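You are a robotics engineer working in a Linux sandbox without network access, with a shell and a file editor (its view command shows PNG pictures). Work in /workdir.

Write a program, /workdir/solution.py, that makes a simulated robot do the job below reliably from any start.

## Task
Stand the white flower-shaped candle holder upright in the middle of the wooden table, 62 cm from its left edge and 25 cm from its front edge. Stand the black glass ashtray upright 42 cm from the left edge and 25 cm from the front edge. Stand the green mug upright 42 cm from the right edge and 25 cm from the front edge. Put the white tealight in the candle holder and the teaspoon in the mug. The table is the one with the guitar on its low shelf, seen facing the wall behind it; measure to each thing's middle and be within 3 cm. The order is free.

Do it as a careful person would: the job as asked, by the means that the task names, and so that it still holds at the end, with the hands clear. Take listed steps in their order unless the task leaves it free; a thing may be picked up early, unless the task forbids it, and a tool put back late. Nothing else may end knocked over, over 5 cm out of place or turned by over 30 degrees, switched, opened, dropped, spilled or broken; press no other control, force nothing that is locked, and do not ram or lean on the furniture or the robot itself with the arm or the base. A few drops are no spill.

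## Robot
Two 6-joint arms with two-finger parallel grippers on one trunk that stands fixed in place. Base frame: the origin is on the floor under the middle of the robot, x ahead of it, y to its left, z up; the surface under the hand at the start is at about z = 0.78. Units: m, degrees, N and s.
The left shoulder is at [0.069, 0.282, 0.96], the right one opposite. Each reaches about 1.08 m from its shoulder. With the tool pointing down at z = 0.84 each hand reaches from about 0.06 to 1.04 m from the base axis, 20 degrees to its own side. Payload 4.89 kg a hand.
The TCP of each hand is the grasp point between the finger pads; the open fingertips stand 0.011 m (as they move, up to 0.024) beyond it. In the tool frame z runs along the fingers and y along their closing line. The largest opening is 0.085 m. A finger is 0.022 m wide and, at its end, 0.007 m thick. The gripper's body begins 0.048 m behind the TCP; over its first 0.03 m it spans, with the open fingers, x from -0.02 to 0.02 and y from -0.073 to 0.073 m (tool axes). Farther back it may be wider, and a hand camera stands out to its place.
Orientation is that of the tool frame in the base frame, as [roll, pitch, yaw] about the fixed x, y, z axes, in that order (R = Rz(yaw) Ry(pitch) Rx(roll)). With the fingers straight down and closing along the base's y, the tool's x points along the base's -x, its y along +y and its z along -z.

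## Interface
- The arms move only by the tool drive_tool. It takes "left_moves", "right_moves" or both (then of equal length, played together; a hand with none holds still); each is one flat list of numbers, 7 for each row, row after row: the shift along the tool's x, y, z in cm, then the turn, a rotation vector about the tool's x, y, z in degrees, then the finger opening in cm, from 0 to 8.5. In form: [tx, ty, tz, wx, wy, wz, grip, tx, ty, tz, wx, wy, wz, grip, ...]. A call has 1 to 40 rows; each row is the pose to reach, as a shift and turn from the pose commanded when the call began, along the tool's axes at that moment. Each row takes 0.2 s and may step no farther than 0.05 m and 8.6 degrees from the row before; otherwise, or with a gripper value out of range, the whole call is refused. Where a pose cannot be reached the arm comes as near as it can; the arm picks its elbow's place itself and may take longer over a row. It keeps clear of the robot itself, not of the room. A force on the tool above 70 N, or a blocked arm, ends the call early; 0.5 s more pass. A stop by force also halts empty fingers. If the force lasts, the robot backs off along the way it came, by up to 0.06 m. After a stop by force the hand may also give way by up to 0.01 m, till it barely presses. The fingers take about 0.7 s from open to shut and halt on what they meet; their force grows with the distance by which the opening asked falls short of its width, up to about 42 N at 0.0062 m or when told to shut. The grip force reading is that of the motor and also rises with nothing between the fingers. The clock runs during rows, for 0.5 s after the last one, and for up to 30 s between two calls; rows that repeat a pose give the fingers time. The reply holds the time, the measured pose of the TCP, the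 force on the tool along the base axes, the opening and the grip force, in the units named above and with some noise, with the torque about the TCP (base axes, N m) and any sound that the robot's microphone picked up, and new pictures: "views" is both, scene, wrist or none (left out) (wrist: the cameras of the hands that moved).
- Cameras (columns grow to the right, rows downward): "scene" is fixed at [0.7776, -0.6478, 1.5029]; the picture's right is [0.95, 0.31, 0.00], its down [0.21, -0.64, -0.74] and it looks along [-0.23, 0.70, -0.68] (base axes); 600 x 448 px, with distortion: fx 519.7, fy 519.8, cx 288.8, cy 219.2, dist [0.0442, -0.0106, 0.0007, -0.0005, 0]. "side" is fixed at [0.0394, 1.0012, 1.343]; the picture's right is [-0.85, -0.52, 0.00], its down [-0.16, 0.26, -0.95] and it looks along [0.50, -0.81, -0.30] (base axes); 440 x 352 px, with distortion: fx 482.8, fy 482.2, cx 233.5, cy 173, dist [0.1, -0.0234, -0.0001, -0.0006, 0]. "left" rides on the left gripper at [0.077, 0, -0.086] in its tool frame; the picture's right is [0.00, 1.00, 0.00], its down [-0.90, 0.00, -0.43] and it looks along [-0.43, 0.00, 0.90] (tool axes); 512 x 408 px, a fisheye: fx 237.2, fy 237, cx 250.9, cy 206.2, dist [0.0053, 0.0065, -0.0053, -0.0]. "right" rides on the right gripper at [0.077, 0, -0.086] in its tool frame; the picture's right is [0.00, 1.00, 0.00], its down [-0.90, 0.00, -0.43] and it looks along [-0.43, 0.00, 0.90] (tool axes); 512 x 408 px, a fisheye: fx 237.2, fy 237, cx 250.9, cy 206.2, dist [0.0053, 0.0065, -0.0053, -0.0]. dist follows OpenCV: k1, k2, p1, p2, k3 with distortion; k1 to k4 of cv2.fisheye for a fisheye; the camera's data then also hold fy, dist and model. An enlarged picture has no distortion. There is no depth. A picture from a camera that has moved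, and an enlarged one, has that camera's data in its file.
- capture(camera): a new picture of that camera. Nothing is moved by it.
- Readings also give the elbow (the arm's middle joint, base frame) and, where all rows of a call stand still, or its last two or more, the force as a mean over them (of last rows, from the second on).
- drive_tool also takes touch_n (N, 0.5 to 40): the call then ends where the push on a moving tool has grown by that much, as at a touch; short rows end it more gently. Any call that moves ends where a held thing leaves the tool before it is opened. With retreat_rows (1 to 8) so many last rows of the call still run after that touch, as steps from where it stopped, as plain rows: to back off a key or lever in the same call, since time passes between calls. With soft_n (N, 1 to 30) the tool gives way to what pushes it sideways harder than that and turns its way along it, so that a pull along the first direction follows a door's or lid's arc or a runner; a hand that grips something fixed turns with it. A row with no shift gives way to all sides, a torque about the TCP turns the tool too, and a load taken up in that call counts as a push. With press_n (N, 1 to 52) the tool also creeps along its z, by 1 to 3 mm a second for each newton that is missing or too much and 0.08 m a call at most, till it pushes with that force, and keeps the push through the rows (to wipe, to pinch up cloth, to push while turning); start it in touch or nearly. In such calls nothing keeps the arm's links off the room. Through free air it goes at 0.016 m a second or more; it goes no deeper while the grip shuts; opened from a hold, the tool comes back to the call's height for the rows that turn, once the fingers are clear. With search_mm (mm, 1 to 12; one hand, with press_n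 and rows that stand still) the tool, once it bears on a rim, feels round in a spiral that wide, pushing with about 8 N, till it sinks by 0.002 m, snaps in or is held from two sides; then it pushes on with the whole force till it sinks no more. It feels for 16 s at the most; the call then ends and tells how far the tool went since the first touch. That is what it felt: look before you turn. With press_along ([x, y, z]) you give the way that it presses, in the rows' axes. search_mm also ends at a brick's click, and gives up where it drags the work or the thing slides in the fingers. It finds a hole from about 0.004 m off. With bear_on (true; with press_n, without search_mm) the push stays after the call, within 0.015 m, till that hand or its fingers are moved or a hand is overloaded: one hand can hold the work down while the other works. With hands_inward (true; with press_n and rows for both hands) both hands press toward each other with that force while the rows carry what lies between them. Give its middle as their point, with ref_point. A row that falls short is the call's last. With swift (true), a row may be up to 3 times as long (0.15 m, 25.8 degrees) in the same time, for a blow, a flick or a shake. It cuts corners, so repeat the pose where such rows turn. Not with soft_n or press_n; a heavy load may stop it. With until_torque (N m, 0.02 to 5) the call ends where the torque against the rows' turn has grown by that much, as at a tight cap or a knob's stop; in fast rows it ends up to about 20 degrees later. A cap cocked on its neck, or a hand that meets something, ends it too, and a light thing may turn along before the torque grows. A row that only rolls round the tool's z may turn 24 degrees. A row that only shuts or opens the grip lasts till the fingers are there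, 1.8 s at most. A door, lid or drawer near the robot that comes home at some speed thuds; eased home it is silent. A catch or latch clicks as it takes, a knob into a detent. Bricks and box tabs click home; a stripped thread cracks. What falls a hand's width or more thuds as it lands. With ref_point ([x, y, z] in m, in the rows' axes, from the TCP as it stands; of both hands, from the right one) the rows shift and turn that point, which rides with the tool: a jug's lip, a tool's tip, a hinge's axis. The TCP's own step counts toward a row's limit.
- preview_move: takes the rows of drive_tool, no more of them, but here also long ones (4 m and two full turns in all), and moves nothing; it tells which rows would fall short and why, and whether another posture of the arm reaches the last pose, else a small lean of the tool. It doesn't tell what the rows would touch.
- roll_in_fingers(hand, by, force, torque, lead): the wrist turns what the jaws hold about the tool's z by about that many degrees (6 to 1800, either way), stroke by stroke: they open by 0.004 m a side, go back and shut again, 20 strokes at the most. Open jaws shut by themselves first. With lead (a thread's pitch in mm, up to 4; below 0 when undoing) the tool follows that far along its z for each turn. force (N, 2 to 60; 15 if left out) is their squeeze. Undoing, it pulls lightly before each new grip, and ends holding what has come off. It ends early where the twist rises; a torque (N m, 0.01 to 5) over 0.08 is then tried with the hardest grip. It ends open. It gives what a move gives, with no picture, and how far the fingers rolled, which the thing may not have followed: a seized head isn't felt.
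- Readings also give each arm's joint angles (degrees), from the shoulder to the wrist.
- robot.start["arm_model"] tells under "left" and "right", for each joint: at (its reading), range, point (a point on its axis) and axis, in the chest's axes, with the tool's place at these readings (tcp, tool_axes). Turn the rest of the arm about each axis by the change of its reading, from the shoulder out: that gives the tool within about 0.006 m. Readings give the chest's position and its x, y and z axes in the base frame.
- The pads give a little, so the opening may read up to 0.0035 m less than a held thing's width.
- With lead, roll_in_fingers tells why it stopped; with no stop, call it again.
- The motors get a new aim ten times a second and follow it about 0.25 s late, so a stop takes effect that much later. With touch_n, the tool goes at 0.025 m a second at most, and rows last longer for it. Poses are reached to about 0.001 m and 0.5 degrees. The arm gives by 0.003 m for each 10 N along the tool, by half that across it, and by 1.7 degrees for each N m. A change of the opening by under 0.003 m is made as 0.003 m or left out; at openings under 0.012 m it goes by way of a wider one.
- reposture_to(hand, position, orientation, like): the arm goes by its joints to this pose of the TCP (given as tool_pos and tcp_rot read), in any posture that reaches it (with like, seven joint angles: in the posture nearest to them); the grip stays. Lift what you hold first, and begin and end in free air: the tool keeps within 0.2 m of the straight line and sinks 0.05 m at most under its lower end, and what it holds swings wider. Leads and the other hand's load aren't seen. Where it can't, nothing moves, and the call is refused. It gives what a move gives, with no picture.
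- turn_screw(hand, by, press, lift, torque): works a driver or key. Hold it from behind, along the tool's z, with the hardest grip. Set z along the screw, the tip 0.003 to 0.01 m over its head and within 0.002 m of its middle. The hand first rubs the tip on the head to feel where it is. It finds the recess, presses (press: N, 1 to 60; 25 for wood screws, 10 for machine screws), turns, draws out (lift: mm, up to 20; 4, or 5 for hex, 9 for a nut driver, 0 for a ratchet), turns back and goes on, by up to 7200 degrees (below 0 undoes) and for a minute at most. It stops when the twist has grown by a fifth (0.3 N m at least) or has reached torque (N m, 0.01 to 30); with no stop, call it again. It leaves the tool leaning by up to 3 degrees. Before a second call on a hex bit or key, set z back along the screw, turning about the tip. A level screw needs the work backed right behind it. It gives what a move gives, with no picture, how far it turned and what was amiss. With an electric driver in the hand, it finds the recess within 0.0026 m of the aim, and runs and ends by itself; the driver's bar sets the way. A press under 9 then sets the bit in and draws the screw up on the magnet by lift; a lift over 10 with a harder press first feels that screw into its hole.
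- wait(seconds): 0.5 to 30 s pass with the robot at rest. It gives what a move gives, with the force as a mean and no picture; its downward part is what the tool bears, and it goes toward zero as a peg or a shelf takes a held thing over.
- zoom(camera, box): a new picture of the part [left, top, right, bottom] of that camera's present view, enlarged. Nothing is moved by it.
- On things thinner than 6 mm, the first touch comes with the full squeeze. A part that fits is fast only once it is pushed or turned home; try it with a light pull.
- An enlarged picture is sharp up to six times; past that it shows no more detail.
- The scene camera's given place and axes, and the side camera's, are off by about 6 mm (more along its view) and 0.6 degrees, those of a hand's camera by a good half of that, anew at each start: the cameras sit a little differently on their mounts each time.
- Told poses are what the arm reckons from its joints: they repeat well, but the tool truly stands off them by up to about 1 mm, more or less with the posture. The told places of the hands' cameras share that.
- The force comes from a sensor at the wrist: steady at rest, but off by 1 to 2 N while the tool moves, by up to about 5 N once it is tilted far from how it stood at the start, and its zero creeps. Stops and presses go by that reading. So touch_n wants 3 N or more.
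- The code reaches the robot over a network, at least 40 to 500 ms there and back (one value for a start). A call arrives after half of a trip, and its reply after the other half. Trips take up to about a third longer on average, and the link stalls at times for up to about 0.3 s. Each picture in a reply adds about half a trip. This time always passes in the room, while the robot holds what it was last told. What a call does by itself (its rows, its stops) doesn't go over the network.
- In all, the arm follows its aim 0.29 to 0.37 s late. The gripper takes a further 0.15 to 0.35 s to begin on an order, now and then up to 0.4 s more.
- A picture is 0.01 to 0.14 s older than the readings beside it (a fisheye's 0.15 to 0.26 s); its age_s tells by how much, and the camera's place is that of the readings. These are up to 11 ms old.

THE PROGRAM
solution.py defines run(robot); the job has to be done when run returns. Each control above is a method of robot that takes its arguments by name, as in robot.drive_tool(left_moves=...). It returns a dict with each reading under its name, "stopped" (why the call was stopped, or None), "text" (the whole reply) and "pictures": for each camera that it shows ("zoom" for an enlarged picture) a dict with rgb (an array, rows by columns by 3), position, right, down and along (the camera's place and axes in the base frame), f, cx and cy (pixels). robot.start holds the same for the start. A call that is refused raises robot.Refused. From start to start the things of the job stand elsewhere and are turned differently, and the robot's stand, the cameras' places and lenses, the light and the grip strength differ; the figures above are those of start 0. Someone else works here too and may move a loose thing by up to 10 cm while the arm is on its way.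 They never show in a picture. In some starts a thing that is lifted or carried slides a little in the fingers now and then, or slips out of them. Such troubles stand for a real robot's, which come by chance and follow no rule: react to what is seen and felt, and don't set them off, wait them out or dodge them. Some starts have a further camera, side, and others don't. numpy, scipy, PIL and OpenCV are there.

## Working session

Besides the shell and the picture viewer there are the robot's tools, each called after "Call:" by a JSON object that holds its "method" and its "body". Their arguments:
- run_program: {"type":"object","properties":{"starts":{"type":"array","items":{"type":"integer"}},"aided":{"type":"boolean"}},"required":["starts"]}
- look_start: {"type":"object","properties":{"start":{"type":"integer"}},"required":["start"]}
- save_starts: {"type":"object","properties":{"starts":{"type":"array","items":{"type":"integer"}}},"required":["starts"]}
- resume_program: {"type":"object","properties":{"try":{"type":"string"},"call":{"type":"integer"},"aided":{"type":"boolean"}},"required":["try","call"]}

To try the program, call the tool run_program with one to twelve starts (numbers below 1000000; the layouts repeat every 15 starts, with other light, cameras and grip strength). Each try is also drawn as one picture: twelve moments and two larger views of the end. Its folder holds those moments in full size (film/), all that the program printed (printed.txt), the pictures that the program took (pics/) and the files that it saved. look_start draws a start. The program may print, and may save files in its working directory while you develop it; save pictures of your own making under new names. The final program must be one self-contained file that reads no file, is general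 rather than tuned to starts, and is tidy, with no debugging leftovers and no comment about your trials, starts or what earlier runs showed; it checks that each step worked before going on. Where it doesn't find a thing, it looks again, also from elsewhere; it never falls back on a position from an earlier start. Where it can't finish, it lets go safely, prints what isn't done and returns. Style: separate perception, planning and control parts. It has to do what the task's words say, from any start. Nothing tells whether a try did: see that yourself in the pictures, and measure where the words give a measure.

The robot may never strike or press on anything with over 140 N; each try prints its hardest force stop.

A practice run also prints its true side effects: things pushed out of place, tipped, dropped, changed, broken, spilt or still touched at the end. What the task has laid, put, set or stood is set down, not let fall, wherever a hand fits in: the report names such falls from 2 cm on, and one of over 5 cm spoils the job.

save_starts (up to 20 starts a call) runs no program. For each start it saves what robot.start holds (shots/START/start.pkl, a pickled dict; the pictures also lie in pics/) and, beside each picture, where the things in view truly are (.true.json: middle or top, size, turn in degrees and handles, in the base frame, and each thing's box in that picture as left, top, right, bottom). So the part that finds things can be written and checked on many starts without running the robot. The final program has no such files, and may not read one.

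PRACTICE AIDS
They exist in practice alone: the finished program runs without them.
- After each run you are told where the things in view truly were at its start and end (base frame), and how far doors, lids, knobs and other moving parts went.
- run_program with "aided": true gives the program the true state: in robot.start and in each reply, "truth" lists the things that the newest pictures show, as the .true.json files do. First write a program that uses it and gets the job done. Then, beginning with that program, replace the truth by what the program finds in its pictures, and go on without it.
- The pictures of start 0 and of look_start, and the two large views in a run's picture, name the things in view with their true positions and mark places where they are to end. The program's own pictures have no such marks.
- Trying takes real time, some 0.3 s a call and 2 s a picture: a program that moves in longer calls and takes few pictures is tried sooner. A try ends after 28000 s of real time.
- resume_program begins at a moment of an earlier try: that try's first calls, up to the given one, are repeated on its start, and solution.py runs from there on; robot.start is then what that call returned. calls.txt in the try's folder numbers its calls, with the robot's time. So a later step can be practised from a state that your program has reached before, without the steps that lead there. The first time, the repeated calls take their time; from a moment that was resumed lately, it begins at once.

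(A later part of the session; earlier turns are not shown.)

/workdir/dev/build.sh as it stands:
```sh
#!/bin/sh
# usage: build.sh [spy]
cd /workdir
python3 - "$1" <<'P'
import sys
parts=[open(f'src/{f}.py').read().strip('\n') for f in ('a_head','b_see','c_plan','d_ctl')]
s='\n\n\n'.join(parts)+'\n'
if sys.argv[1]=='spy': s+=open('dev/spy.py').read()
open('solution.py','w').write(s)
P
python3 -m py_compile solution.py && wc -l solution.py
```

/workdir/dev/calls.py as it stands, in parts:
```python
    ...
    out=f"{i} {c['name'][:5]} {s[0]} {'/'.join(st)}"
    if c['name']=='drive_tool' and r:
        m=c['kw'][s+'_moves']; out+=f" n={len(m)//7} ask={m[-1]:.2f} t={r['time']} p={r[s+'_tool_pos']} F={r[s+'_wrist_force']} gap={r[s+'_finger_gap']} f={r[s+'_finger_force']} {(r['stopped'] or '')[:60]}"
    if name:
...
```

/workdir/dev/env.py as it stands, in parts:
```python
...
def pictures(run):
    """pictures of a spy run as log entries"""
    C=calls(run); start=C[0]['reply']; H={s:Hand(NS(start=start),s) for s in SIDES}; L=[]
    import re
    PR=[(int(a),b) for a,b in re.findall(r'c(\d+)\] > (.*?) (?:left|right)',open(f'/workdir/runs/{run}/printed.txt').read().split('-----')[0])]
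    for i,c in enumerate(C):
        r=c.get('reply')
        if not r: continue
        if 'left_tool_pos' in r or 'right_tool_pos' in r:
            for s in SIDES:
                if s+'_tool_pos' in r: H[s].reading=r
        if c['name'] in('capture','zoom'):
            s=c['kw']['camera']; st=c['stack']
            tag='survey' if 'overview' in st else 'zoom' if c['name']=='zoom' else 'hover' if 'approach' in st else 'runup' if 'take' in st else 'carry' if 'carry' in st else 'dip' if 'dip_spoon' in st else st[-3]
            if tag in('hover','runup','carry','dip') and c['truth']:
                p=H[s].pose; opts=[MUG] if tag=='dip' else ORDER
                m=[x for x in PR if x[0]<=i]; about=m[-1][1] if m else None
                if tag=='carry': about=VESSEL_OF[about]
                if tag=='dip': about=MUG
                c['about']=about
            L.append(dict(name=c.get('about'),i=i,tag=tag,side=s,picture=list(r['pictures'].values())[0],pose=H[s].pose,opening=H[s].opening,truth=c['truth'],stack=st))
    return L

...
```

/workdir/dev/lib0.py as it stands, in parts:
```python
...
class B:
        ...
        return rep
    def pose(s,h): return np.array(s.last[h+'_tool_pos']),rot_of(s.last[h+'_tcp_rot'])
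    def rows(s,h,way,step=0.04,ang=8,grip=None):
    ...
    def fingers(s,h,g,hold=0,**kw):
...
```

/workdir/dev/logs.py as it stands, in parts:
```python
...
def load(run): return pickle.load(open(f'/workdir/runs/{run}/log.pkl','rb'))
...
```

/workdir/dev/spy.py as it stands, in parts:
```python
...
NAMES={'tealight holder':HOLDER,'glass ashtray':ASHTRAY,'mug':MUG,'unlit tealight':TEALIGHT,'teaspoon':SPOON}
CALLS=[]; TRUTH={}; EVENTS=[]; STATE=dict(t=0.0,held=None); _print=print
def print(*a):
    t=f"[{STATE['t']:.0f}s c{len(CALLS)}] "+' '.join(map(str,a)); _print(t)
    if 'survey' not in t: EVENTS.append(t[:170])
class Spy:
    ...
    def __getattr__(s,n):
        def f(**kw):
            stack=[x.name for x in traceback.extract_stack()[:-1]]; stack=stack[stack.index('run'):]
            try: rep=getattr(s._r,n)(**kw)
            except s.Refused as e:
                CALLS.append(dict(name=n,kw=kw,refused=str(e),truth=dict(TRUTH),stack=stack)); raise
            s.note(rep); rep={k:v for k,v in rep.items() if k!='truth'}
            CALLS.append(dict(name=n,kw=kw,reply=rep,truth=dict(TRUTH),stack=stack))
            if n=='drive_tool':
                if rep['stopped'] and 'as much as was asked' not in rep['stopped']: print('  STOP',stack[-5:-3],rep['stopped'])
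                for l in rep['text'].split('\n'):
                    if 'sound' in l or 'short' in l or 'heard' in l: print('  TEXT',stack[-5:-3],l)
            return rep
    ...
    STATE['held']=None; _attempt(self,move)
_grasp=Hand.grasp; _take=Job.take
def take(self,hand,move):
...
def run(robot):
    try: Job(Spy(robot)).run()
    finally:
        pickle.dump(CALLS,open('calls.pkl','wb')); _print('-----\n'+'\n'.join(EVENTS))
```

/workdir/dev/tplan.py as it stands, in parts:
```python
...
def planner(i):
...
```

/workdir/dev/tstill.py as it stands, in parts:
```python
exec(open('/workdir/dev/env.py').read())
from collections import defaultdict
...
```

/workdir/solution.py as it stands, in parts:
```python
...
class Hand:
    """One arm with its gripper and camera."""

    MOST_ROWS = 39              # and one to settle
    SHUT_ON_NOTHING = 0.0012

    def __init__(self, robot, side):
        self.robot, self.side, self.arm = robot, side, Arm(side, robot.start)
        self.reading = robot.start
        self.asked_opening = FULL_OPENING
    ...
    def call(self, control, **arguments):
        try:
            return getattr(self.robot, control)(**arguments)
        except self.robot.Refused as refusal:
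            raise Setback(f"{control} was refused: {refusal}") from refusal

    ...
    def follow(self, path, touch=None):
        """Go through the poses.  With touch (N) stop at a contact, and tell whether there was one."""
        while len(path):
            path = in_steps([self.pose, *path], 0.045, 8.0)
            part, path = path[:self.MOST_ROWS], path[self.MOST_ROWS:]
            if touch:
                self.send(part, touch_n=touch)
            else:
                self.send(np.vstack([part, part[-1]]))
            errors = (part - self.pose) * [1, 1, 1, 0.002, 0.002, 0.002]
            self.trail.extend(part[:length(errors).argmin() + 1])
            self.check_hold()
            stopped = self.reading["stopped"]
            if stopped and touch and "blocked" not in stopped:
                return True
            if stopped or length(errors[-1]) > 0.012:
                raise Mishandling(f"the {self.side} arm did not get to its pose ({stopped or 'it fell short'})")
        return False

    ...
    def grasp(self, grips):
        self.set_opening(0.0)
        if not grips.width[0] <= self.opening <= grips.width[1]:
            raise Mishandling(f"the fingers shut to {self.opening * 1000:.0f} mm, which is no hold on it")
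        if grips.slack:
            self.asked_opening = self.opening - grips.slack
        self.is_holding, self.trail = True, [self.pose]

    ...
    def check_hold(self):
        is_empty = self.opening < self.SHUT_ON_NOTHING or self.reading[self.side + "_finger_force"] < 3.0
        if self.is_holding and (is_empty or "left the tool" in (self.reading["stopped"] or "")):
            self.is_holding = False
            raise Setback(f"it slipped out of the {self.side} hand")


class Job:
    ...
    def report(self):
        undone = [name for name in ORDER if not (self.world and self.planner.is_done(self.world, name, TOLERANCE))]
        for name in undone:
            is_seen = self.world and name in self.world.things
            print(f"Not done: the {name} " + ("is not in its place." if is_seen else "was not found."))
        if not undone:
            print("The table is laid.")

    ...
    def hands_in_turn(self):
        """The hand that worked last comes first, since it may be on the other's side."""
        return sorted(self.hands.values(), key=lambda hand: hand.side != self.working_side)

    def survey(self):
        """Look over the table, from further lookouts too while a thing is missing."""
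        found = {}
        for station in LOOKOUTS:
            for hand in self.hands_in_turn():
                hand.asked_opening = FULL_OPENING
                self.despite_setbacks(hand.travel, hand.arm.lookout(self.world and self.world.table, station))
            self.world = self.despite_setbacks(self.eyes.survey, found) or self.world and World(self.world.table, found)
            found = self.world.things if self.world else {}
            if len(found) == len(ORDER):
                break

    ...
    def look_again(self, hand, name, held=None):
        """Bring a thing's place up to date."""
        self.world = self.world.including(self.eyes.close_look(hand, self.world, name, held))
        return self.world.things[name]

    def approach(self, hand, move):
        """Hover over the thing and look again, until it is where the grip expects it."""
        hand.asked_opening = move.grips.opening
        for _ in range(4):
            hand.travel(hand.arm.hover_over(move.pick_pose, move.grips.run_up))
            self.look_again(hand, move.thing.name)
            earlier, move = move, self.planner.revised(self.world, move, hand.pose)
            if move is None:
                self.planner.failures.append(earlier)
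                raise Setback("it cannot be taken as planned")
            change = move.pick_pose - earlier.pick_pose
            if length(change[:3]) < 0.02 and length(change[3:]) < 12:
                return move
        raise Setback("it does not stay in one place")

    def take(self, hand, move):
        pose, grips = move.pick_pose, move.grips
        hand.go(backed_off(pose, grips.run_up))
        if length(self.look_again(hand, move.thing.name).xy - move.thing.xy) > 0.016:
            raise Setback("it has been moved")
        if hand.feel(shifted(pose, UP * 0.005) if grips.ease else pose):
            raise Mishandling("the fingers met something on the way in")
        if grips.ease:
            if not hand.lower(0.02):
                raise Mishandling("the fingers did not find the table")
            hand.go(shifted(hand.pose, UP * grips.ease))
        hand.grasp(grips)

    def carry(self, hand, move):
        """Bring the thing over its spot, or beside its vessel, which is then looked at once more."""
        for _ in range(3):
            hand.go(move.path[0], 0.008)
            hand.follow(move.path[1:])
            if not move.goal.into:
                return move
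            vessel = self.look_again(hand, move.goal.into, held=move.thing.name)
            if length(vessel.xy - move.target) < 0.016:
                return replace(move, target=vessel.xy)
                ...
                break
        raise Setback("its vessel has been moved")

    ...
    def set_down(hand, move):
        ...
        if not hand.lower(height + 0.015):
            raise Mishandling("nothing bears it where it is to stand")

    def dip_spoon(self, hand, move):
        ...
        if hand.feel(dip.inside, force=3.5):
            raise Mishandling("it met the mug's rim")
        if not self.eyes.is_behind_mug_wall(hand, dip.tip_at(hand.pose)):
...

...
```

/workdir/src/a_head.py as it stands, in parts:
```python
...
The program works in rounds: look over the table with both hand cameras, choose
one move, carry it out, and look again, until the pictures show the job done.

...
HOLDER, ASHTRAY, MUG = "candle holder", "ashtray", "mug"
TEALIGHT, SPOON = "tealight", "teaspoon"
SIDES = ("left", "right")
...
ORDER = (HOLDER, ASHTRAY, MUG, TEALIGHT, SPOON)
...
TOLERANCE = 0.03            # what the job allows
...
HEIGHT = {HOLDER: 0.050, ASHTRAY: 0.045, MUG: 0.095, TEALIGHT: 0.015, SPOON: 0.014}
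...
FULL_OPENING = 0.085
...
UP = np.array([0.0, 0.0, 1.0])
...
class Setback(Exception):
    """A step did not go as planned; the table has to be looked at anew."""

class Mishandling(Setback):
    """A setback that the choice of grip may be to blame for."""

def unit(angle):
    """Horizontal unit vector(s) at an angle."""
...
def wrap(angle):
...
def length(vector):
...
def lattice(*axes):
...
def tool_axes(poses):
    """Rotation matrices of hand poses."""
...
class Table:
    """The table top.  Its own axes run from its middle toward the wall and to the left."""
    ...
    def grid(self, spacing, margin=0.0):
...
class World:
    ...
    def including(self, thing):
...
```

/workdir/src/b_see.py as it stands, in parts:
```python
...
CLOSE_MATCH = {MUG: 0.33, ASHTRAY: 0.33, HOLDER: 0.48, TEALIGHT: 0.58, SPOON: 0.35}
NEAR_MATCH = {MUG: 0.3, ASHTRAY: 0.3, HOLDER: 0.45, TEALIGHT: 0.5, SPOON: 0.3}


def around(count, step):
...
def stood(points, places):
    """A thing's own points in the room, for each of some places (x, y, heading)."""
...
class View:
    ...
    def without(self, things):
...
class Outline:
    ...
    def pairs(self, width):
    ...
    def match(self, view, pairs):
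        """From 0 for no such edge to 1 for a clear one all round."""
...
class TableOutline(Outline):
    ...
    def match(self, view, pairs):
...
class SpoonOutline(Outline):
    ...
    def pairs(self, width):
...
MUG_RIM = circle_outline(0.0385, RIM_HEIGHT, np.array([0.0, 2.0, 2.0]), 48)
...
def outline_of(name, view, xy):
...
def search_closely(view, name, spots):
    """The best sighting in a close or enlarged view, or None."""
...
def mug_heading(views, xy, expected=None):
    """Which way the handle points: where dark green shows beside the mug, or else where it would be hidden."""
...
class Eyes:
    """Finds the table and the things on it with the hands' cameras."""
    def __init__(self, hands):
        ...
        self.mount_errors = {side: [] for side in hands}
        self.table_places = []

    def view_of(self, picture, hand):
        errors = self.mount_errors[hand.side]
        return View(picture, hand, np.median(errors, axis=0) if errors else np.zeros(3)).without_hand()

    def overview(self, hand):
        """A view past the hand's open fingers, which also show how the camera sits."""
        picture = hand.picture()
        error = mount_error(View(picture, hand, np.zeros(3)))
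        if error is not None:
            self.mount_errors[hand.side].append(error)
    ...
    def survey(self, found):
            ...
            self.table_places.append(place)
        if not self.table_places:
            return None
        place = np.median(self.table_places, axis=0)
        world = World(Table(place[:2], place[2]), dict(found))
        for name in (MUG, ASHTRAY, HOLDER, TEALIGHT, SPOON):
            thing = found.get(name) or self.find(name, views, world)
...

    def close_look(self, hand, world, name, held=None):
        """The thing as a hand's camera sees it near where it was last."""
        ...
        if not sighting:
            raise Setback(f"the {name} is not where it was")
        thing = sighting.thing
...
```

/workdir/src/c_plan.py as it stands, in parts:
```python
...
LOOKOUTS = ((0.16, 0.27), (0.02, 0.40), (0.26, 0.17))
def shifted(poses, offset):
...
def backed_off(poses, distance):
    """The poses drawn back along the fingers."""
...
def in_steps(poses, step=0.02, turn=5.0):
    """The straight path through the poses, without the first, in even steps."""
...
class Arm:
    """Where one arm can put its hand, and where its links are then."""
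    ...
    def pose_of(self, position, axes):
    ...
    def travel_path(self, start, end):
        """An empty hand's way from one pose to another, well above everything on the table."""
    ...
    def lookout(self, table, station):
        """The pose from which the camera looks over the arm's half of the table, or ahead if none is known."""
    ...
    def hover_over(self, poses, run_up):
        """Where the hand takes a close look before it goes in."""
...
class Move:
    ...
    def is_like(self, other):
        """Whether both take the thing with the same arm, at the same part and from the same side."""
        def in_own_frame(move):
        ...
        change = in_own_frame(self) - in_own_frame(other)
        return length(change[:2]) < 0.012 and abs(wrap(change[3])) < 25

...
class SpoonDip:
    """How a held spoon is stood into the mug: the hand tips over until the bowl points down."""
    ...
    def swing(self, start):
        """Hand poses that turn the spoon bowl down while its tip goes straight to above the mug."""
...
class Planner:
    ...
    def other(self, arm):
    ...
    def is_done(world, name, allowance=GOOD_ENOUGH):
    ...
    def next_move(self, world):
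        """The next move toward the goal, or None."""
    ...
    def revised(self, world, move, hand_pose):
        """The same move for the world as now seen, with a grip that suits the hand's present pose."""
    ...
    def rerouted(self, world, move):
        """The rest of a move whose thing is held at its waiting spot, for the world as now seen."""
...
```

```bash
cd /workdir && python3 - <<'E'
s=open('src/a_head.py').read()
old=s[s.index("class Mishandling"):s.index("def unit")]
s=s.replace(old,'')
open('src/a_head.py','w').write(s)

s=open('src/b_see.py').read()
s=s.replace("NEAR_MATCH = {MUG: 0.3, ASHTRAY: 0.3, HOLDER: 0.45, TEALIGHT: 0.5, SPOON: 0.3}\n","")
old=s[s.index("    def close_look"):]
new='''    def close_view(self, hand, world, name, held):
        return self.view_of(hand.picture(), hand).without(world.without(name, held).things.values())

    def close_look(self, hand, world, name, held=None):
        """The thing as a hand's camera sees it near where it was last, or None."""
        earlier, spots = world.things[name], world.table.grid(0.008)
        view = self.close_view(hand, world, name, held)
        sighting = search_closely(view, name, spots[length(spots - earlier.xy) < 0.17])
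        if sighting and name == MUG:
            return replace(sighting.thing, heading=mug_heading([view], sighting.thing.xy, earlier.heading))
        return sighting and sighting.thing

    def is_still_there(self, hand, world, name, held=None):
        """A last check from so near that the thing may show only in part or very aslant."""
        thing, view = world.things[name], self.close_view(hand, world, name, held)
        outlines = [outline_of(name, view, thing.xy)] + ([MUG_RIM] if name == MUG else [])
        trials = lattice(around(4, 0.002), around(4, 0.002), [0.0])
        trials = trials + [*thing.xy, thing.heading if outlines[0].turn_step else 0.0]
        return any(outline.match(view, stood(outline.pairs(0.0025), trials)).max() > CLOSE_MATCH[name]
                   for outline in outlines)
'''
s=s.replace(old,new)
s=s.replace('''        self.table_places = []

''','''        self.table_places = []

    @property
    def table(self):
        """The table as all surveys so far have seen it, or None."""
        if not self.table_places:
            return None
        place = np.median(self.table_places, axis=0)
        return Table(place[:2], place[2])

''')
s=s.replace('''        if not self.table_places:
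            return None
        place = np.median(self.table_places, axis=0)
        world = World(Table(place[:2], place[2]), dict(found))
''','''        if not self.table:
            return None
        world = World(self.table, dict(found))
''')
open('src/b_see.py','w').write(s)

s=open('src/c_plan.py').read()
s=s.replace('''        """Whether both take the thing with the same arm, at the same part and from the same side."""''','''        """Whether both take the thing where it now is, with the same arm, at the same part and from the same side."""''')
s=s.replace('''        return length(change[:2]) < 0.012 and abs(wrap(change[3])) < 25''','''        return length(self.thing.xy - other.thing.xy) < 0.03 and length(change[:2]) < 0.012 and abs(wrap(change[3])) < 25''')
open('src/c_plan.py','w').write(s)
E
cat > src/d_ctl.py <<'E'
# ============================================================================
# Control
# ============================================================================

class Hand:
    """One arm with its gripper and camera."""

    MOST_ROWS = 39              # and one to settle
    SHUT_ON_NOTHING = 0.0012

    def __init__(self, robot, side):
        self.robot, self.side, self.arm = robot, side, Arm(side, robot.start)
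        self.reading = robot.start
        self.asked_opening = FULL_OPENING
        self.load = None        # the grips of the thing that is held
        self.trail = []         # the poses passed since it was taken

    @property
    def pose(self):
        axes = Rotation.from_euler("xyz", self.reading[self.side + "_tcp_rot"], degrees=True).as_matrix()
        return self.arm.pose_of(np.array(self.reading[self.side + "_tool_pos"]), axes)

    @property
    def opening(self):
        return self.reading[self.side + "_finger_gap"]

    def call(self, control, **arguments):
        try:
            return getattr(self.robot, control)(**arguments)
        except self.robot.Refused as refusal:
            raise Setback(f"{control} was refused: {refusal}") from refusal

    def picture(self):
        return self.call("capture", camera=self.side)["pictures"][self.side]

    def enlarged(self, box):
        return self.call("zoom", camera=self.side, box=box)["pictures"]["zoom"]

    def send(self, poses, **options):
        """Drive through the poses in one call; tells why it was stopped, if it was."""
        here = self.pose
        axes = tool_axes(here)
        shifts = (poses[:, :3] - here[:3]) @ axes * 100
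        turns = np.degrees(Rotation.from_matrix(axes.T @ tool_axes(poses)).as_rotvec())
        rows = np.column_stack([shifts, turns, np.full(len(poses), self.asked_opening * 100)])
        self.reading = self.call("drive_tool", **{self.side + "_moves": rows.ravel().tolist()}, **options)
        return self.reading["stopped"] or ""

    def follow(self, path, touch=None):
        """Go through the poses.  With touch (N) stop at a contact, and tell whether there was one."""
        while len(path):
            path = in_steps([self.pose, *path], 0.045, 8.0)
            part = path[:self.MOST_ROWS]
            stopped = self.send(part, touch_n=touch) if touch else self.send(np.vstack([part, part[-1]]))
            errors = length((part - self.pose) * [1, 1, 1, 0.002, 0.002, 0.002])
            passed = errors.argmin() + 1
            self.trail.extend(part[:passed])
            has_slipped = "left the tool" in stopped
            if touch and stopped and not has_slipped and "blocked" not in stopped:
                return True
            self.check_hold(has_slipped)
            if not has_slipped and (stopped or errors[-1] > 0.012):
                raise Setback(f"the {self.side} arm did not get to its pose ({stopped or 'it fell short'})")
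            path = path[passed if has_slipped else len(part):]
        return False

    def go(self, pose, step=0.02):
        self.follow(in_steps([self.pose, pose], step))

    def travel(self, pose):
        self.follow(self.arm.travel_path(self.pose, pose))

    def feel(self, pose, step=0.005, force=5.0, expected_z=np.inf):
        """Go toward a pose; True if a contact ends the way, at the expected height or twice at the same place."""
        stopped_at = np.full(3, np.inf)
        while self.follow(in_steps([self.pose, pose], step), force):
            if abs(self.pose[2] - expected_z) < 0.003 or length(self.pose[:3] - stopped_at) < 0.002:
                return True
            stopped_at, step, force = self.pose[:3], min(step, 0.002), min(force, 3.5)
        return False

    def lower_to(self, z):
        """Feel the way straight down to about a height; True if the hand or its load comes to rest."""
        return self.feel(shifted(self.pose, UP * (z - 0.015 - self.pose[2])), 0.002, 3.0, z)

    def set_opening(self, opening):
        self.asked_opening = opening
        self.send(self.pose[None])

    def shut_on(self, grips):
        """Shut the fingers, and tell whether they hold something of the right width."""
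        self.set_opening(0.0)
        self.load = grips if grips.width[0] <= self.opening <= grips.width[1] else None
        if self.load and grips.slack:
            self.asked_opening = self.opening - grips.slack
        return self.load is not None

    def grasp(self, grips):
        if not self.shut_on(grips):
            raise Setback(f"the fingers shut to {self.opening * 1000:.0f} mm, which is no hold on it")
        self.trail = [self.pose]

    def check_hold(self, has_slipped):
        """A hold that has come loose is renewed, if the thing is still between the fingers."""
        if self.load:
            is_loose = self.opening < self.load.width[0] or self.reading[self.side + "_finger_force"] < 3.0
            if (has_slipped or is_loose) and not self.shut_on(self.load):
                raise Setback(f"it slipped out of the {self.side} hand")

    def let_go(self, grips):
        """Open the fingers, unless they are shut on nothing, and draw them away."""
        self.load = None
        if self.opening > self.SHUT_ON_NOTHING:
            self.set_opening(max(grips.opening, min(self.opening + 0.006, FULL_OPENING)))
        self.go(backed_off(self.pose, grips.run_up), 0.01)


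class Job:
    MOST_ROUNDS = 24

    def __init__(self, robot):
        self.hands = {side: Hand(robot, side) for side in SIDES}
        self.planner = Planner({side: hand.arm for side, hand in self.hands.items()})
        self.eyes = Eyes(self.hands)
        self.world = None
        self.working_side = SIDES[0]

    def run(self):
        self.despite_setbacks(self.work)
        for hand in self.hands_in_turn():
            self.despite_setbacks(hand.travel, hand.arm.rest)
        self.report()

    def work(self):
        self.survey()
        for _ in range(self.MOST_ROUNDS):
            move = self.world and self.planner.next_move(self.world)
            if not move:
                break
            self.attempt(move)
            self.survey()

    def report(self):
        undone = [name for name in ORDER if not (self.world and self.planner.is_done(self.world, name, TOLERANCE))]
        for name in undone:
            is_seen = self.world and name in self.world.things
            print(f"Not done: the {name} " + ("is not in its place." if is_seen else "was not found."))
        if not undone:
            print("The table is laid.")

    @staticmethod
    def despite_setbacks(step, *arguments):
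        try:
            step(*arguments)
        except Setback as setback:
            print(f"Trouble: {setback}.")

    def hands_in_turn(self):
        """The hand that worked last comes first, since it may be on the other's side."""
        return sorted(self.hands.values(), key=lambda hand: hand.side != self.working_side)

    def survey(self):
        """Look over the table, from further lookouts too while a thing is missing."""
        found = {}
        for station in LOOKOUTS:
            for hand in self.hands_in_turn():
                hand.asked_opening = FULL_OPENING
                self.despite_setbacks(hand.travel, hand.arm.lookout(self.eyes.table, station))
            self.world = self.eyes.survey(found)
            found = self.world.things if self.world else {}
            if len(found) == len(ORDER):
                break

    # ---- one move -------------------------------------------------------------

    def attempt(self, move):
        self.working_side = move.arm.side
        hand, idle = self.hands_in_turn()
        try:
            idle.travel(idle.arm.rest)
            move = self.approach(hand, move)
            self.take(hand, move)
            delivery = self.carry(hand, move)
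            if move.goal.into == MUG:
                self.dip_spoon(hand, delivery)
            else:
                self.set_down(hand, delivery)
        except Setback as setback:
            print(f"Trouble with the {move.thing.name}: {setback}.")
            self.planner.failures.append(move)
            self.put_back(hand)
        self.despite_setbacks(hand.let_go, move.grips)

    def put_back(self, hand):
        """Bring what the hand still holds back the way it came, and down on to the table."""
        if hand.load:
            self.despite_setbacks(hand.follow, hand.trail[:1:-1])
        if hand.load:
            self.despite_setbacks(hand.lower_to, hand.trail[0][2])

    def look_again(self, hand, name, held=None):
        """Bring a thing's place up to date."""
        thing = self.eyes.close_look(hand, self.world, name, held)
        if not thing:
            raise Setback(f"the {name} is not where it was")
        self.world = self.world.including(thing)
        return thing

    def approach(self, hand, move):
        """Hover over the thing and look again, until it is where the grip expects it."""
        hand.asked_opening = move.grips.opening
        for _ in range(4):
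            hand.travel(hand.arm.hover_over(move.pick_pose, move.grips.run_up))
            self.look_again(hand, move.thing.name)
            earlier, move = move, self.planner.revised(self.world, move, hand.pose)
            if move is None:
                raise Setback("it cannot be taken as planned")
            change = move.pick_pose - earlier.pick_pose
            if length(change[:3]) < 0.02 and length(change[3:]) < 12:
                return move
        raise Setback("it does not stay in one place")

    def take(self, hand, move):
        pose, grips = move.pick_pose, move.grips
        hand.go(backed_off(pose, grips.run_up))
        if not self.eyes.is_still_there(hand, self.world, move.thing.name):
            raise Setback("it is no longer before the fingers")
        if hand.feel(shifted(pose, UP * 0.005) if grips.ease else pose):
            raise Setback("the fingers met something on the way in")
        if grips.ease:
            if not hand.feel(shifted(pose, -UP * 0.015), 0.002, 3.0):
                raise Setback("the fingers did not find the table")
            hand.go(shifted(hand.pose, UP * grips.ease))
        hand.grasp(grips)

    def carry(self, hand, move):
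        """Bring the thing over its spot, or beside its vessel, which is then looked at once more."""
        for _ in range(3):
            hand.go(move.path[0], 0.008)
            hand.follow(move.path[1:])
            if not move.goal.into:
                return move
            vessel = self.look_again(hand, move.goal.into, held=move.thing.name)
            if length(vessel.xy - move.target) < 0.016:
                return replace(move, target=vessel.xy)
            move = self.planner.is_done(self.world, vessel.name) and self.planner.rerouted(self.world, move)
            if not move:
                break
        raise Setback("its vessel has been moved")

    @staticmethod
    def set_down(hand, move):
        pose = move.place_pose
        hand.go(shifted(pose, UP * (hand.pose[2] - pose[2])), 0.012)
        if not hand.lower_to(hand.trail[0][2] + HEIGHT.get(move.goal.into, 0.0)):
            raise Setback("nothing bears it where it is to stand")

    def dip_spoon(self, hand, move):
        dip = SpoonDip(move)
        hand.follow(dip.swing(hand.pose))
        if not self.eyes.is_still_there(hand, self.world, MUG, held=SPOON):
            raise Setback("the mug is no longer under it")
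        if hand.feel(dip.inside, force=3.5):
            raise Setback("it met the mug's rim")
        if not hand.feel(shifted(dip.bottom, UP * 0.012), force=3.5):
            hand.lower_to(dip.bottom[2])


def run(robot):
    Job(robot).run()
E
python3 dev/calls.py 012_start20 69 79 spoon | cut -c1-260;  python3 dev/calls.py 012_start21 124 134 spoon | cut -c1-260; python3 dev/calls.py 012_start27 185 195 spoon | cut -c1-260
```

```text
69 drive r carry/go n=11 ask=0.00 t=152.9 p=[0.8563, -0.1307, 0.8808] F=[-0.5, 0.2, -0.9] gap=0.0075 f=28.8  | [0.84, -0.112, 0.861] 131.0 14 
70 drive r carry n=11 ask=0.00 t=156.0 p=[0.8365, -0.205, 0.9227] F=[0.0, 0.2, -0.8] gap=0.0075 f=28.6  | [0.813, -0.198, 0.903] 163.0 14 
71 captu r carry/look_again/close_look/picture | [0.813, -0.198, 0.903] 163.0 14 
72 drive r dip_spoon n=19 ask=0.00 t=161.2 p=[0.7971, -0.2933, 0.9899] F=[-0.2, 3.3, -1.0] gap=0.0032 f=23.6  | [0.806, -0.292, 0.962] 140.0 100 
73 drive r dip_spoon/feel n=11 ask=0.00 t=164.4 p=[0.7928, -0.2923, 0.9351] F=[-1.0, 3.0, -0.2] gap=0.0032 f=23.7  | [0.802, -0.291, 0.907] 141.0 99 
74 captu r dip_spoon/is_behind_mug_wall/picture | [0.802, -0.291, 0.907] 141.0 99 
75 drive r dip_spoon/feel n=9 ask=0.00 t=167.6 p=[0.7837, -0.2891, 0.8939] F=[-0.3, 2.6, 0.0] gap=0.0032 f=23.8  | [0.792, -0.288, 0.865] 142.0 99 
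76 drive r dip_spoon/lower/feel n=10 ask=0.00 t=170.4 p=[0.7833, -0.2888, 0.8794] F=[-0.1, 2.6, -0.1] gap=0.0032 f=23.4 stopped in row 10 (right hand): the force on the tool change | [0.791, -0.288, 0.851] 142.0 99 
77 drive r dip_spoon/lower/feel n=3 ask=0.00 t=171.8 p=[0.7833, -0.2888, 0.8793] F=[-0.3, 2.9, 0.3] gap=0.0032 f=23.9 stopped in row 3 (right hand): the force on the tool changed | [0.791, -0.288, 0.851] 142.0 99 
78 drive r let_go/release/set_opening n=1 ask=2.80 t=173.4 p=[0.7833, -0.2888, 0.8793] F=[-0.4, 2.7, -0.4] gap=0.028 f=0.1  | [0.799, -0.291, 0.847] 146.0 98 
79 drive r let_go/go n=6 ask=2.80 t=175.5 p=[0.7454, -0.2784, 0.9094] F=[-0.4, 3.1, -0.8] gap=0.028 f=0.0  | [0.799, -0.291, 0.847] 146.0 98 
124 drive r carry/go n=4 ask=0.00 t=272.9 p=[0.6397, 0.1607, 0.8275] F=[-0.8, -0.1, -1.0] gap=0.0076 f=28.9  | [0.643, 0.135, 0.808] -83.0 14 
125 drive r carry n=31 ask=0.00 t=279.8 p=[0.7703, -0.1717, 0.9207] F=[-0.2, 0.2, -1.0] gap=0.0076 f=29.2  | [0.757, -0.193, 0.894] -122.0 21 
126 captu r carry/look_again/close_look/picture | [0.758, -0.193, 0.894] -122.0 21 
127 drive r dip_spoon n=19 ask=0.00 t=284.3 p=[0.8462, -0.2293, 0.9905] F=[-0.9, 2.9, -0.2] gap=0.0076 f=28.6  | [0.855, -0.213, 0.959] -148.0 86 
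128 drive r dip_spoon/feel n=12 ask=0.00 t=287.4 p=[0.845, -0.233, 0.935] F=[-1.9, 1.4, 0.1] gap=0.0076 f=28.7  | [0.854, -0.217, 0.903] -147.0 86 
129 captu r dip_spoon/is_behind_mug_wall/picture | [0.854, -0.217, 0.903] -147.0 86 
130 drive r dip_spoon/feel n=9 ask=0.00 t=290.0 p=[0.8391, -0.2411, 0.8936] F=[-1.9, 1.9, -0.7] gap=0.0076 f=28.9  | [0.847, -0.226, 0.861] -139.0 84 
131 drive r dip_spoon/lower/feel n=10 ask=0.00 t=291.5 p=[0.8392, -0.2414, 0.8881] F=[-0.8, 2.3, -0.6] gap=0.0027 f=23.7 stopped in row 5 (right hand): the force on the tool changed | [0.847, -0.223, 0.856] -156.0 99 
132 drive r dip_spoon/lower/feel n=8 ask=0.00 t=292.8 p=[0.8395, -0.2413, 0.8874] F=[-0.8, 2.4, -0.3] gap=0.0027 f=23.2 stopped in row 3 (right hand): the force on the tool changed | [0.847, -0.223, 0.855] -156.0 99 
133 drive r let_go/release/set_opening n=1 ask=2.80 t=294.2 p=[0.8395, -0.2413, 0.8874] F=[-0.8, 2.3, -0.4] gap=0.0279 f=0.1  | [0.851, -0.219, 0.853] -151.0 100 
134 drive r let_go/go n=6 ask=2.80 t=296.1 p=[0.8193, -0.2748, 0.9183] F=[-0.8, 2.6, -0.8] gap=0.0279 f=0.1  | [0.851, -0.219, 0.853] -151.0 100 
185 drive r carry/go n=5 ask=0.00 t=422.2 p=[0.7351, -0.1544, 0.8311] F=[-0.6, -1.0, -0.8] gap=0.0088 f=32.3  | [0.697, -0.145, 0.813] 166.0 2 
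186 drive r carry n=13 ask=0.00 t=425.7 p=[0.8755, -0.1468, 0.9195] F=[-1.1, -0.3, 0.6] gap=0.0088 f=32.4  | [0.837, -0.147, 0.902] 180.0 2 
187 captu r carry/look_again/close_look/picture | [0.837, -0.147, 0.901] 180.0 2 
188 drive r dip_spoon n=19 ask=0.00 t=430.8 p=[0.8546, -0.2422, 1.0023] F=[-1.3, 0.0, -1.9] gap=0.0088 f=33.0  | [0.859, -0.243, 0.96] -178.0 72 
189 drive r dip_spoon/feel n=11 ask=0.00 t=433.9 p=[0.8509, -0.2419, 0.948] F=[-1.4, -0.7, -1.4] gap=0.0084 f=32.8  | [0.856, -0.242, 0.905] -178.0 72 
190 captu r dip_spoon/is_behind_mug_wall/picture | [0.856, -0.242, 0.905] -178.0 72 
191 drive r dip_spoon/feel n=9 ask=0.00 t=436.9 p=[0.8415, -0.242, 0.9059] F=[-1.7, -0.9, -1.6] gap=0.0084 f=33.0  | [0.845, -0.242, 0.863] -179.0 70 
192 drive r dip_spoon/lower/feel n=10 ask=0.00 t=439.4 p=[0.8418, -0.2422, 0.8943] F=[-1.4, -0.7, -0.9] gap=0.0084 f=32.9 stopped in row 8 (right hand): the force on the tool changed | [0.845, -0.242, 0.852] -178.0 70 
193 drive r dip_spoon/lower/feel n=5 ask=0.00 t=440.8 p=[0.8413, -0.2421, 0.8941] F=[-1.2, -0.9, -0.8] gap=0.0084 f=32.8 stopped in row 3 (right hand): the force on the tool changed | [0.844, -0.242, 0.852] -178.0 69 
194 drive r let_go/release/set_opening n=1 ask=2.80 t=442.2 p=[0.8413, -0.2421, 0.8941] F=[-1.5, -1.1, -1.1] gap=0.0284 f=0.1  | [0.853, -0.242, 0.848] -179.0 62 
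195 drive r let_go/go n=6 ask=2.80 t=444.5 p=[0.7943, -0.2417, 0.9114] F=[-1.5, -1.1, -2.1] gap=0.0284 f=0.0  | [0.853, -0.242, 0.848] -179.0 62 
```

```bash
cd /workdir && sed -i 's/^_grasp=Hand.grasp; _take=Job.take/_grasp=Hand.grasp; _take=Job.take/' dev/spy.py && python3 - <<'E'
s=open('dev/spy.py').read()
s=s.replace("""    t=f"[{STATE['t']:.0f}s c{len(CALLS)}] "+' '.join(map(str,a)); _print(t)
    if 'survey' not in t: EVENTS.append(t[:170])""","""    t=f"[{STATE['t']:.0f}s c{len(CALLS)}] "+' '.join(map(str,a)); FULL.append(t)
    if '] survey' not in t: EVENTS.append(t[:150])""").replace("EVENTS=[];","EVENTS=[]; FULL=[];")
s=s.replace("_print('-----\\n'+'\\n'.join(EVENTS))","open('full.txt','w').write('\\n'.join(FULL)); _print('\\n'.join(EVENTS))")
s=s.replace("print('  STOP',stack[-5:-3],rep['stopped'])","print('  STOP',stack[-5:-3],rep['stopped'][:70])")
open('dev/spy.py','w').write(s)
s=open('dev/env.py').read()
s=s.replace("open(f'/workdir/runs/{run}/printed.txt')","open(f'/workdir/runs/{run}/'+('printed.txt' if run<'013' else 'full.txt'))")
open('dev/env.py','w').write(s)
E
dev/build.sh spy
```

```text
1592 solution.py
```

Call:
{"method": "run_program", "body": {"starts": [22,23,24,25,26,28,29,30], "aided": true}}

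```text
start 22: the program ran to its end; ended at 330 s after 145 calls; force stops 0; side effects: none; picture: runs/013_start22/film.png
truly, at the start (base frame, m): tealight holder middle [0.814, 0.311, 0.805], turned -17.0 degrees; guitar table top [0.74, -0.1, 0.78], turned -90.0 degrees; glass ashtray middle [0.79, 0.465, 0.802], turned 115.0 degrees; mug middle [0.595, -0.23, 0.827], turned -90.0 degrees; unlit tealight middle [0.515, 0.161, 0.787], turned 71.0 degrees; teaspoon middle [0.569, 0.005, 0.787], turned -11.0 degrees
truly, at the end (base frame, m): tealight holder middle [0.737, -0.096, 0.805], turned -43.0 degrees; guitar table top [0.74, -0.1, 0.78], turned -90.0 degrees; glass ashtray middle [0.738, 0.104, 0.802], turned 115.0 degrees; mug middle [0.737, -0.301, 0.827], turned -91.0 degrees; unlit tealight middle [0.74, -0.095, 0.837], turned 71.0 degrees; teaspoon middle [0.728, -0.267, 0.849], turned -61.0 degrees
truly, parts that move: capo jaw turns from 0 (shut) to 28 (open) degrees: -0 at the start, -0 to -0 on the way, -0 at the end
[4s c6] > mug right [ 0.74 -0.3 ] cost 0.0
[48s c25] > candle holder left [ 0.74 -0.1 ] cost 1.2
[104s c44] > candle holder right [ 0.74 -0.1 ] cost 0.7
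[149s c62] > tealight right in cost 0.2
[202s c84] > ashtray left [0.74 0.1 ] cost 0.0
[242s c102] > teaspoon right in cost 0.9
[321s c144]   looked from 3 lookouts; missing []
[330s c146] The table is laid.

start 23: the program ran to its end; ended at 334 s after 155 calls; force stops 0; side effects: none; picture: runs/013_start23/film.png
truly, at the start (base frame, m): tealight holder middle [0.691, 0.323, 0.805], turned -125.0 degrees; guitar table top [0.84, 0.0, 0.78], turned -90.0 degrees; glass ashtray middle [0.896, 0.378, 0.802], turned -21.0 degrees; mug middle [0.734, -0.188, 0.827], turned -90.0 degrees; unlit tealight middle [0.792, 0.385, 0.787], turned -16.0 degrees; teaspoon middle [0.604, 0.186, 0.787], turned -91.0 degrees
truly, at the end (base frame, m): tealight holder middle [0.835, 0.003, 0.805], turned -141.0 degrees; guitar table top [0.84, 0.0, 0.78], turned -90.0 degrees; glass ashtray middle [0.837, 0.201, 0.802], turned -21.0 degrees; mug middle [0.836, -0.204, 0.827], turned -89.0 degrees; unlit tealight middle [0.837, 0.002, 0.837], turned -43.0 degrees; teaspoon middle [0.835, -0.17, 0.848], turned -92.0 degrees
truly, parts that move: capo jaw turns from 0 (shut) to 28 (open) degrees: -0 at the start, -0 to -0 on the way, -0 at the end
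[3s c6] > candle holder left [0.84 0.  ] cost 0.9
[36s c15]   STOP ['attempt', 'carry'] stopped in row 23 (left hand): the held thing left the tool; the comma
[56s c26] > ashtray left [0.84 0.2 ] cost 0.0
[94s c44] > mug right [ 0.84 -0.2 ] cost 0.0
[128s c63] > tealight left in cost 0.9
[153s c75]   STOP ['attempt', 'carry'] stopped in row 6 (left hand): the held thing left the tool; the comman
[154s c76] Trouble with the tealight: it slipped out of the left hand.
[162s c82] > tealight left in cost 1.8
[214s c106] > teaspoon left [ 0.7  -0.09] cost 1.6
[280s c127] > teaspoon right in cost 0.6
[334s c156] The table is laid.

start 24: the program ran to its end; ended at 230 s after 132 calls; force stops 0; side effects: none; picture: runs/013_start24/film.png
truly, at the start (base frame, m): tealight holder middle [0.739, 0.23, 0.805], turned 180.0 degrees; guitar table top [0.79, 0.0, 0.78], turned -90.0 degrees; glass ashtray middle [0.768, 0.452, 0.802], turned 146.0 degrees; mug middle [0.611, -0.047, 0.827], turned -90.0 degrees; unlit tealight middle [0.708, -0.021, 0.787], turned 178.0 degrees; teaspoon middle [0.775, -0.082, 0.787], turned -172.0 degrees
truly, at the end (base frame, m): tealight holder middle [0.788, -0.002, 0.805], turned -165.0 degrees; guitar table top [0.79, 0.0, 0.78], turned -90.0 degrees; glass ashtray middle [0.789, 0.196, 0.802], turned 144.0 degrees; mug middle [0.786, -0.208, 0.827], turned -91.0 degrees; unlit tealight middle [0.789, -0.002, 0.837], turned 167.0 degrees; teaspoon middle [0.797, -0.19, 0.845], turned 156.0 degrees
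truly, parts that move: capo jaw turns from 0 (shut) to 28 (open) degrees: -0 at the start, -0 to -0 on the way, -0 at the end
[3s c6] > mug right [ 0.79 -0.2 ] cost 0.2
[42s c24] > teaspoon right in cost 2.8
[90s c51] > candle holder left [ 0.79 -0.  ] cost 1.6
[131s c72] > ashtray left [0.79 0.2 ] cost 0.0
[140s c75]   MOVED ashtray [0.768, 0.452, 0.802] [0.758, 0.515, 0.802] 0
[140s c77] Trouble with the ashtray: it is no longer before the fingers.
[142s c77]   MOVED ashtray [0.757, 0.521, 0.802] [0.753, 0.547, 0.802] 0
[148s c87] > ashtray left [0.79 0.2 ] cost 0.0
[184s c107] > tealight right in cost 2.3
[230s c133] The table is laid.

start 25: the program ran to its end; ended at 356 s after 186 calls; force stops 0; side effects: none; picture: runs/013_start25/film.png
truly, at the start (base frame, m): tealight holder middle [0.796, 0.226, 0.805], turned -158.0 degrees; guitar table top [0.84, -0.05, 0.78], turned -90.0 degrees; glass ashtray middle [0.666, 0.428, 0.802], turned -82.0 degrees; mug middle [0.676, -0.028, 0.827], turned -90.0 degrees; unlit tealight middle [0.62, 0.255, 0.787], turned -102.0 degrees; teaspoon middle [0.791, -0.139, 0.787], turned 173.0 degrees
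truly, at the end (base frame, m): tealight holder middle [0.838, -0.051, 0.805], turned -156.0 degrees; guitar table top [0.84, -0.05, 0.78], turned -90.0 degrees; glass ashtray middle [0.837, 0.148, 0.802], turned -80.0 degrees; mug middle [0.835, -0.259, 0.827], turned -92.0 degrees; unlit tealight middle [0.839, -0.048, 0.837], turned -104.0 degrees; teaspoon middle [0.842, -0.226, 0.848], turned -126.0 degrees
truly, parts that move: capo jaw turns from 0 (shut) to 28 (open) degrees: -0 at the start, -0 to -0 on the way, -0 at the end
[4s c7] > mug right [ 0.83 -0.25] cost 0.4
[19s c10]   MOVED mug [0.676, -0.028, 0.827] [0.652, -0.104, 0.827] 0
[19s c11]   MOVED mug [0.652, -0.104, 0.827] [0.647, -0.118, 0.827] 0
[19s c12] Trouble with the mug: it is no longer before the fingers.
[29s c20] > mug right [ 0.84 -0.25] cost 0.1
[69s c38] > teaspoon right in cost 5.4
[91s c48] Trouble with the teaspoon: the fingers shut to 0 mm, which is no hold on it.
[92s c49]   STOP ['let_go', 'go'] stopped in row 3 (right hand): the held thing left the tool; the comma
[100s c56] > teaspoon right in cost 7.2
[122s c66] Trouble with the teaspoon: the fingers shut to 0 mm, which is no hold on it.
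[130s c74] > candle holder left [ 0.84 -0.05] cost 0.7
[174s c94] > ashtray left [0.84 0.15] cost 0.0
[212s c113] > tealight right in cost 0.2
[258s c136] > teaspoon right [ 0.7  -0.14] cost 5.7
[299s c158] > teaspoon right in cost 0.9
[356s c187] The table is laid.

start 26: the program ran to its end; ended at 235 s after 133 calls; force stops 0; side effects: none; picture: runs/013_start26/film.png
truly, at the start (base frame, m): tealight holder middle [0.724, 0.085, 0.805], turned -15.0 degrees; guitar table top [0.74, -0.1, 0.78], turned -90.0 degrees; glass ashtray middle [0.683, 0.357, 0.802], turned -124.0 degrees; mug middle [0.54, -0.188, 0.827], turned -90.0 degrees; unlit tealight middle [0.701, -0.199, 0.787], turned -176.0 degrees; teaspoon middle [0.565, -0.028, 0.787], turned -5.0 degrees
truly, at the end (base frame, m): tealight holder middle [0.739, -0.101, 0.805], turned -15.0 degrees; guitar table top [0.74, -0.1, 0.78], turned -90.0 degrees; glass ashtray middle [0.739, 0.1, 0.802], turned -129.0 degrees; mug middle [0.739, -0.307, 0.827], turned -91.0 degrees; unlit tealight middle [0.74, -0.102, 0.837], turned -176.0 degrees; teaspoon middle [0.731, -0.275, 0.848], turned -62.0 degrees
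truly, parts that move: capo jaw turns from 0 (shut) to 28 (open) degrees: -0 at the start, -0 to -0 on the way, -0 at the end
[3s c6] > candle holder left [ 0.74 -0.1 ] cost 0.7
[43s c24] > ashtray left [0.74 0.1 ] cost 0.0
[52s c27]   MOVED ashtray [0.683, 0.357, 0.802] [0.74, 0.347, 0.802] 0
[57s c31] Trouble with the ashtray: the fingers shut to 0 mm, which is no hold on it.
[64s c37] > ashtray left [0.74 0.1 ] cost 0.0
[98s c55] > tealight right in cost 0.3
[137s c77] > mug right [ 0.74 -0.3 ] cost 0.0
[171s c97] > teaspoon right in cost 1.1
[228s c132]   looked from 2 lookouts; missing []
[235s c134] The table is laid.

start 28: the program ran to its end; ended at 221 s after 115 calls; force stops 0; side effects: none; picture: runs/013_start28/film.png
truly, at the start (base frame, m): tealight holder middle [0.603, 0.178, 0.805], turned 98.0 degrees; guitar table top [0.79, -0.05, 0.78], turned -90.0 degrees; glass ashtray middle [0.882, 0.312, 0.802], turned 18.0 degrees; mug middle [0.729, -0.171, 0.827], turned -90.0 degrees; unlit tealight middle [0.656, -0.002, 0.787], turned -131.0 degrees; teaspoon middle [0.634, -0.163, 0.787], turned -111.0 degrees
truly, at the end (base frame, m): tealight holder middle [0.789, -0.046, 0.805], turned 96.0 degrees; guitar table top [0.79, -0.05, 0.78], turned -90.0 degrees; glass ashtray middle [0.788, 0.15, 0.802], turned 15.0 degrees; mug middle [0.788, -0.255, 0.827], turned -90.0 degrees; unlit tealight middle [0.787, -0.044, 0.837], turned -131.0 degrees; teaspoon middle [0.799, -0.225, 0.848], turned -136.0 degrees
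truly, parts that move: capo jaw turns from 0 (shut) to 28 (open) degrees: -0 at the start, -0 to -0 on the way, -0 at the end
[4s c8] > candle holder left [ 0.79 -0.05] cost 0.7
[52s c26] > ashtray left [0.79 0.15] cost 0.0
[89s c45] > mug right [ 0.79 -0.25] cost 0.0
[122s c63] > tealight right in cost 0.1
[165s c87] > teaspoon right in cost 0.5
[221s c116] The table is laid.

start 29: the program ran to its end; ended at 240 s after 132 calls; force stops 0; side effects: none; picture: runs/013_start29/film.png
truly, at the start (base frame, m): tealight holder middle [0.645, 0.024, 0.805], turned 89.0 degrees; guitar table top [0.79, -0.1, 0.78], turned -90.0 degrees; glass ashtray middle [0.887, 0.448, 0.802], turned -170.0 degrees; mug middle [0.595, -0.314, 0.827], turned -90.0 degrees; unlit tealight middle [0.79, 0.219, 0.787], turned -20.0 degrees; teaspoon middle [0.82, -0.018, 0.787], turned -171.0 degrees
truly, at the end (base frame, m): tealight holder middle [0.79, -0.099, 0.805], turned 90.0 degrees; guitar table top [0.79, -0.1, 0.78], turned -90.0 degrees; glass ashtray middle [0.789, 0.099, 0.802], turned -164.0 degrees; mug middle [0.785, -0.306, 0.827], turned -91.0 degrees; unlit tealight middle [0.792, -0.097, 0.837], turned -20.0 degrees; teaspoon middle [0.802, -0.294, 0.848], turned 164.0 degrees
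truly, parts that move: capo jaw turns from 0 (shut) to 28 (open) degrees: -0 at the start, -0 to -0 on the way, -0 at the end
[3s c6] > mug right [ 0.79 -0.3 ] cost 0.0
[38s c26] > teaspoon right in cost 1.7
[89s c53] > candle holder left [ 0.79 -0.1 ] cost 0.7
[132s c73] > tealight left in cost 0.9
[175s c97] > ashtray left [0.79 0.1 ] cost 0.0
[186s c100]   MOVED ashtray [0.887, 0.448, 0.802] [0.834, 0.436, 0.802] 0
[186s c102] Trouble with the ashtray: it is no longer before the fingers.
[196s c111] > ashtray left [0.79 0.1 ] cost 0.0
[240s c133] The table is laid.

start 30: the program ran to its end; ended at 228 s after 127 calls; force stops 0; side effects: none; picture: runs/013_start30/film.png
truly, at the start (base frame, m): tealight holder middle [0.551, 0.185, 0.805], turned -86.0 degrees; guitar table top [0.74, -0.05, 0.78], turned -90.0 degrees; glass ashtray middle [0.831, 0.261, 0.802], turned -152.0 degrees; mug middle [0.653, -0.26, 0.827], turned -90.0 degrees; unlit tealight middle [0.735, 0.044, 0.787], turned -110.0 degrees; teaspoon middle [0.613, -0.125, 0.787], turned -7.0 degrees
truly, at the end (base frame, m): tealight holder middle [0.74, -0.049, 0.805], turned -86.0 degrees; guitar table top [0.74, -0.05, 0.78], turned -90.0 degrees; glass ashtray middle [0.744, 0.15, 0.802], turned -153.0 degrees; mug middle [0.74, -0.255, 0.827], turned -90.0 degrees; unlit tealight middle [0.739, -0.049, 0.837], turned -111.0 degrees; teaspoon middle [0.733, -0.222, 0.848], turned -60.0 degrees
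truly, parts that move: capo jaw turns from 0 (shut) to 28 (open) degrees: -0 at the start, -0 to -0 on the way, -0 at the end
[4s c6] > candle holder right [ 0.74 -0.05] cost 1.2
[47s c24] > ashtray left [0.74 0.15] cost 0.0
[82s c43] > mug right [ 0.74 -0.25] cost 0.0
[114s c61] > tealight right in cost 0.3
[155s c83] > teaspoon right in cost 1.4
[222s c126]   looked from 3 lookouts; missing ['teaspoon']
[228s c128] Not done: the teaspoon was not found.
```

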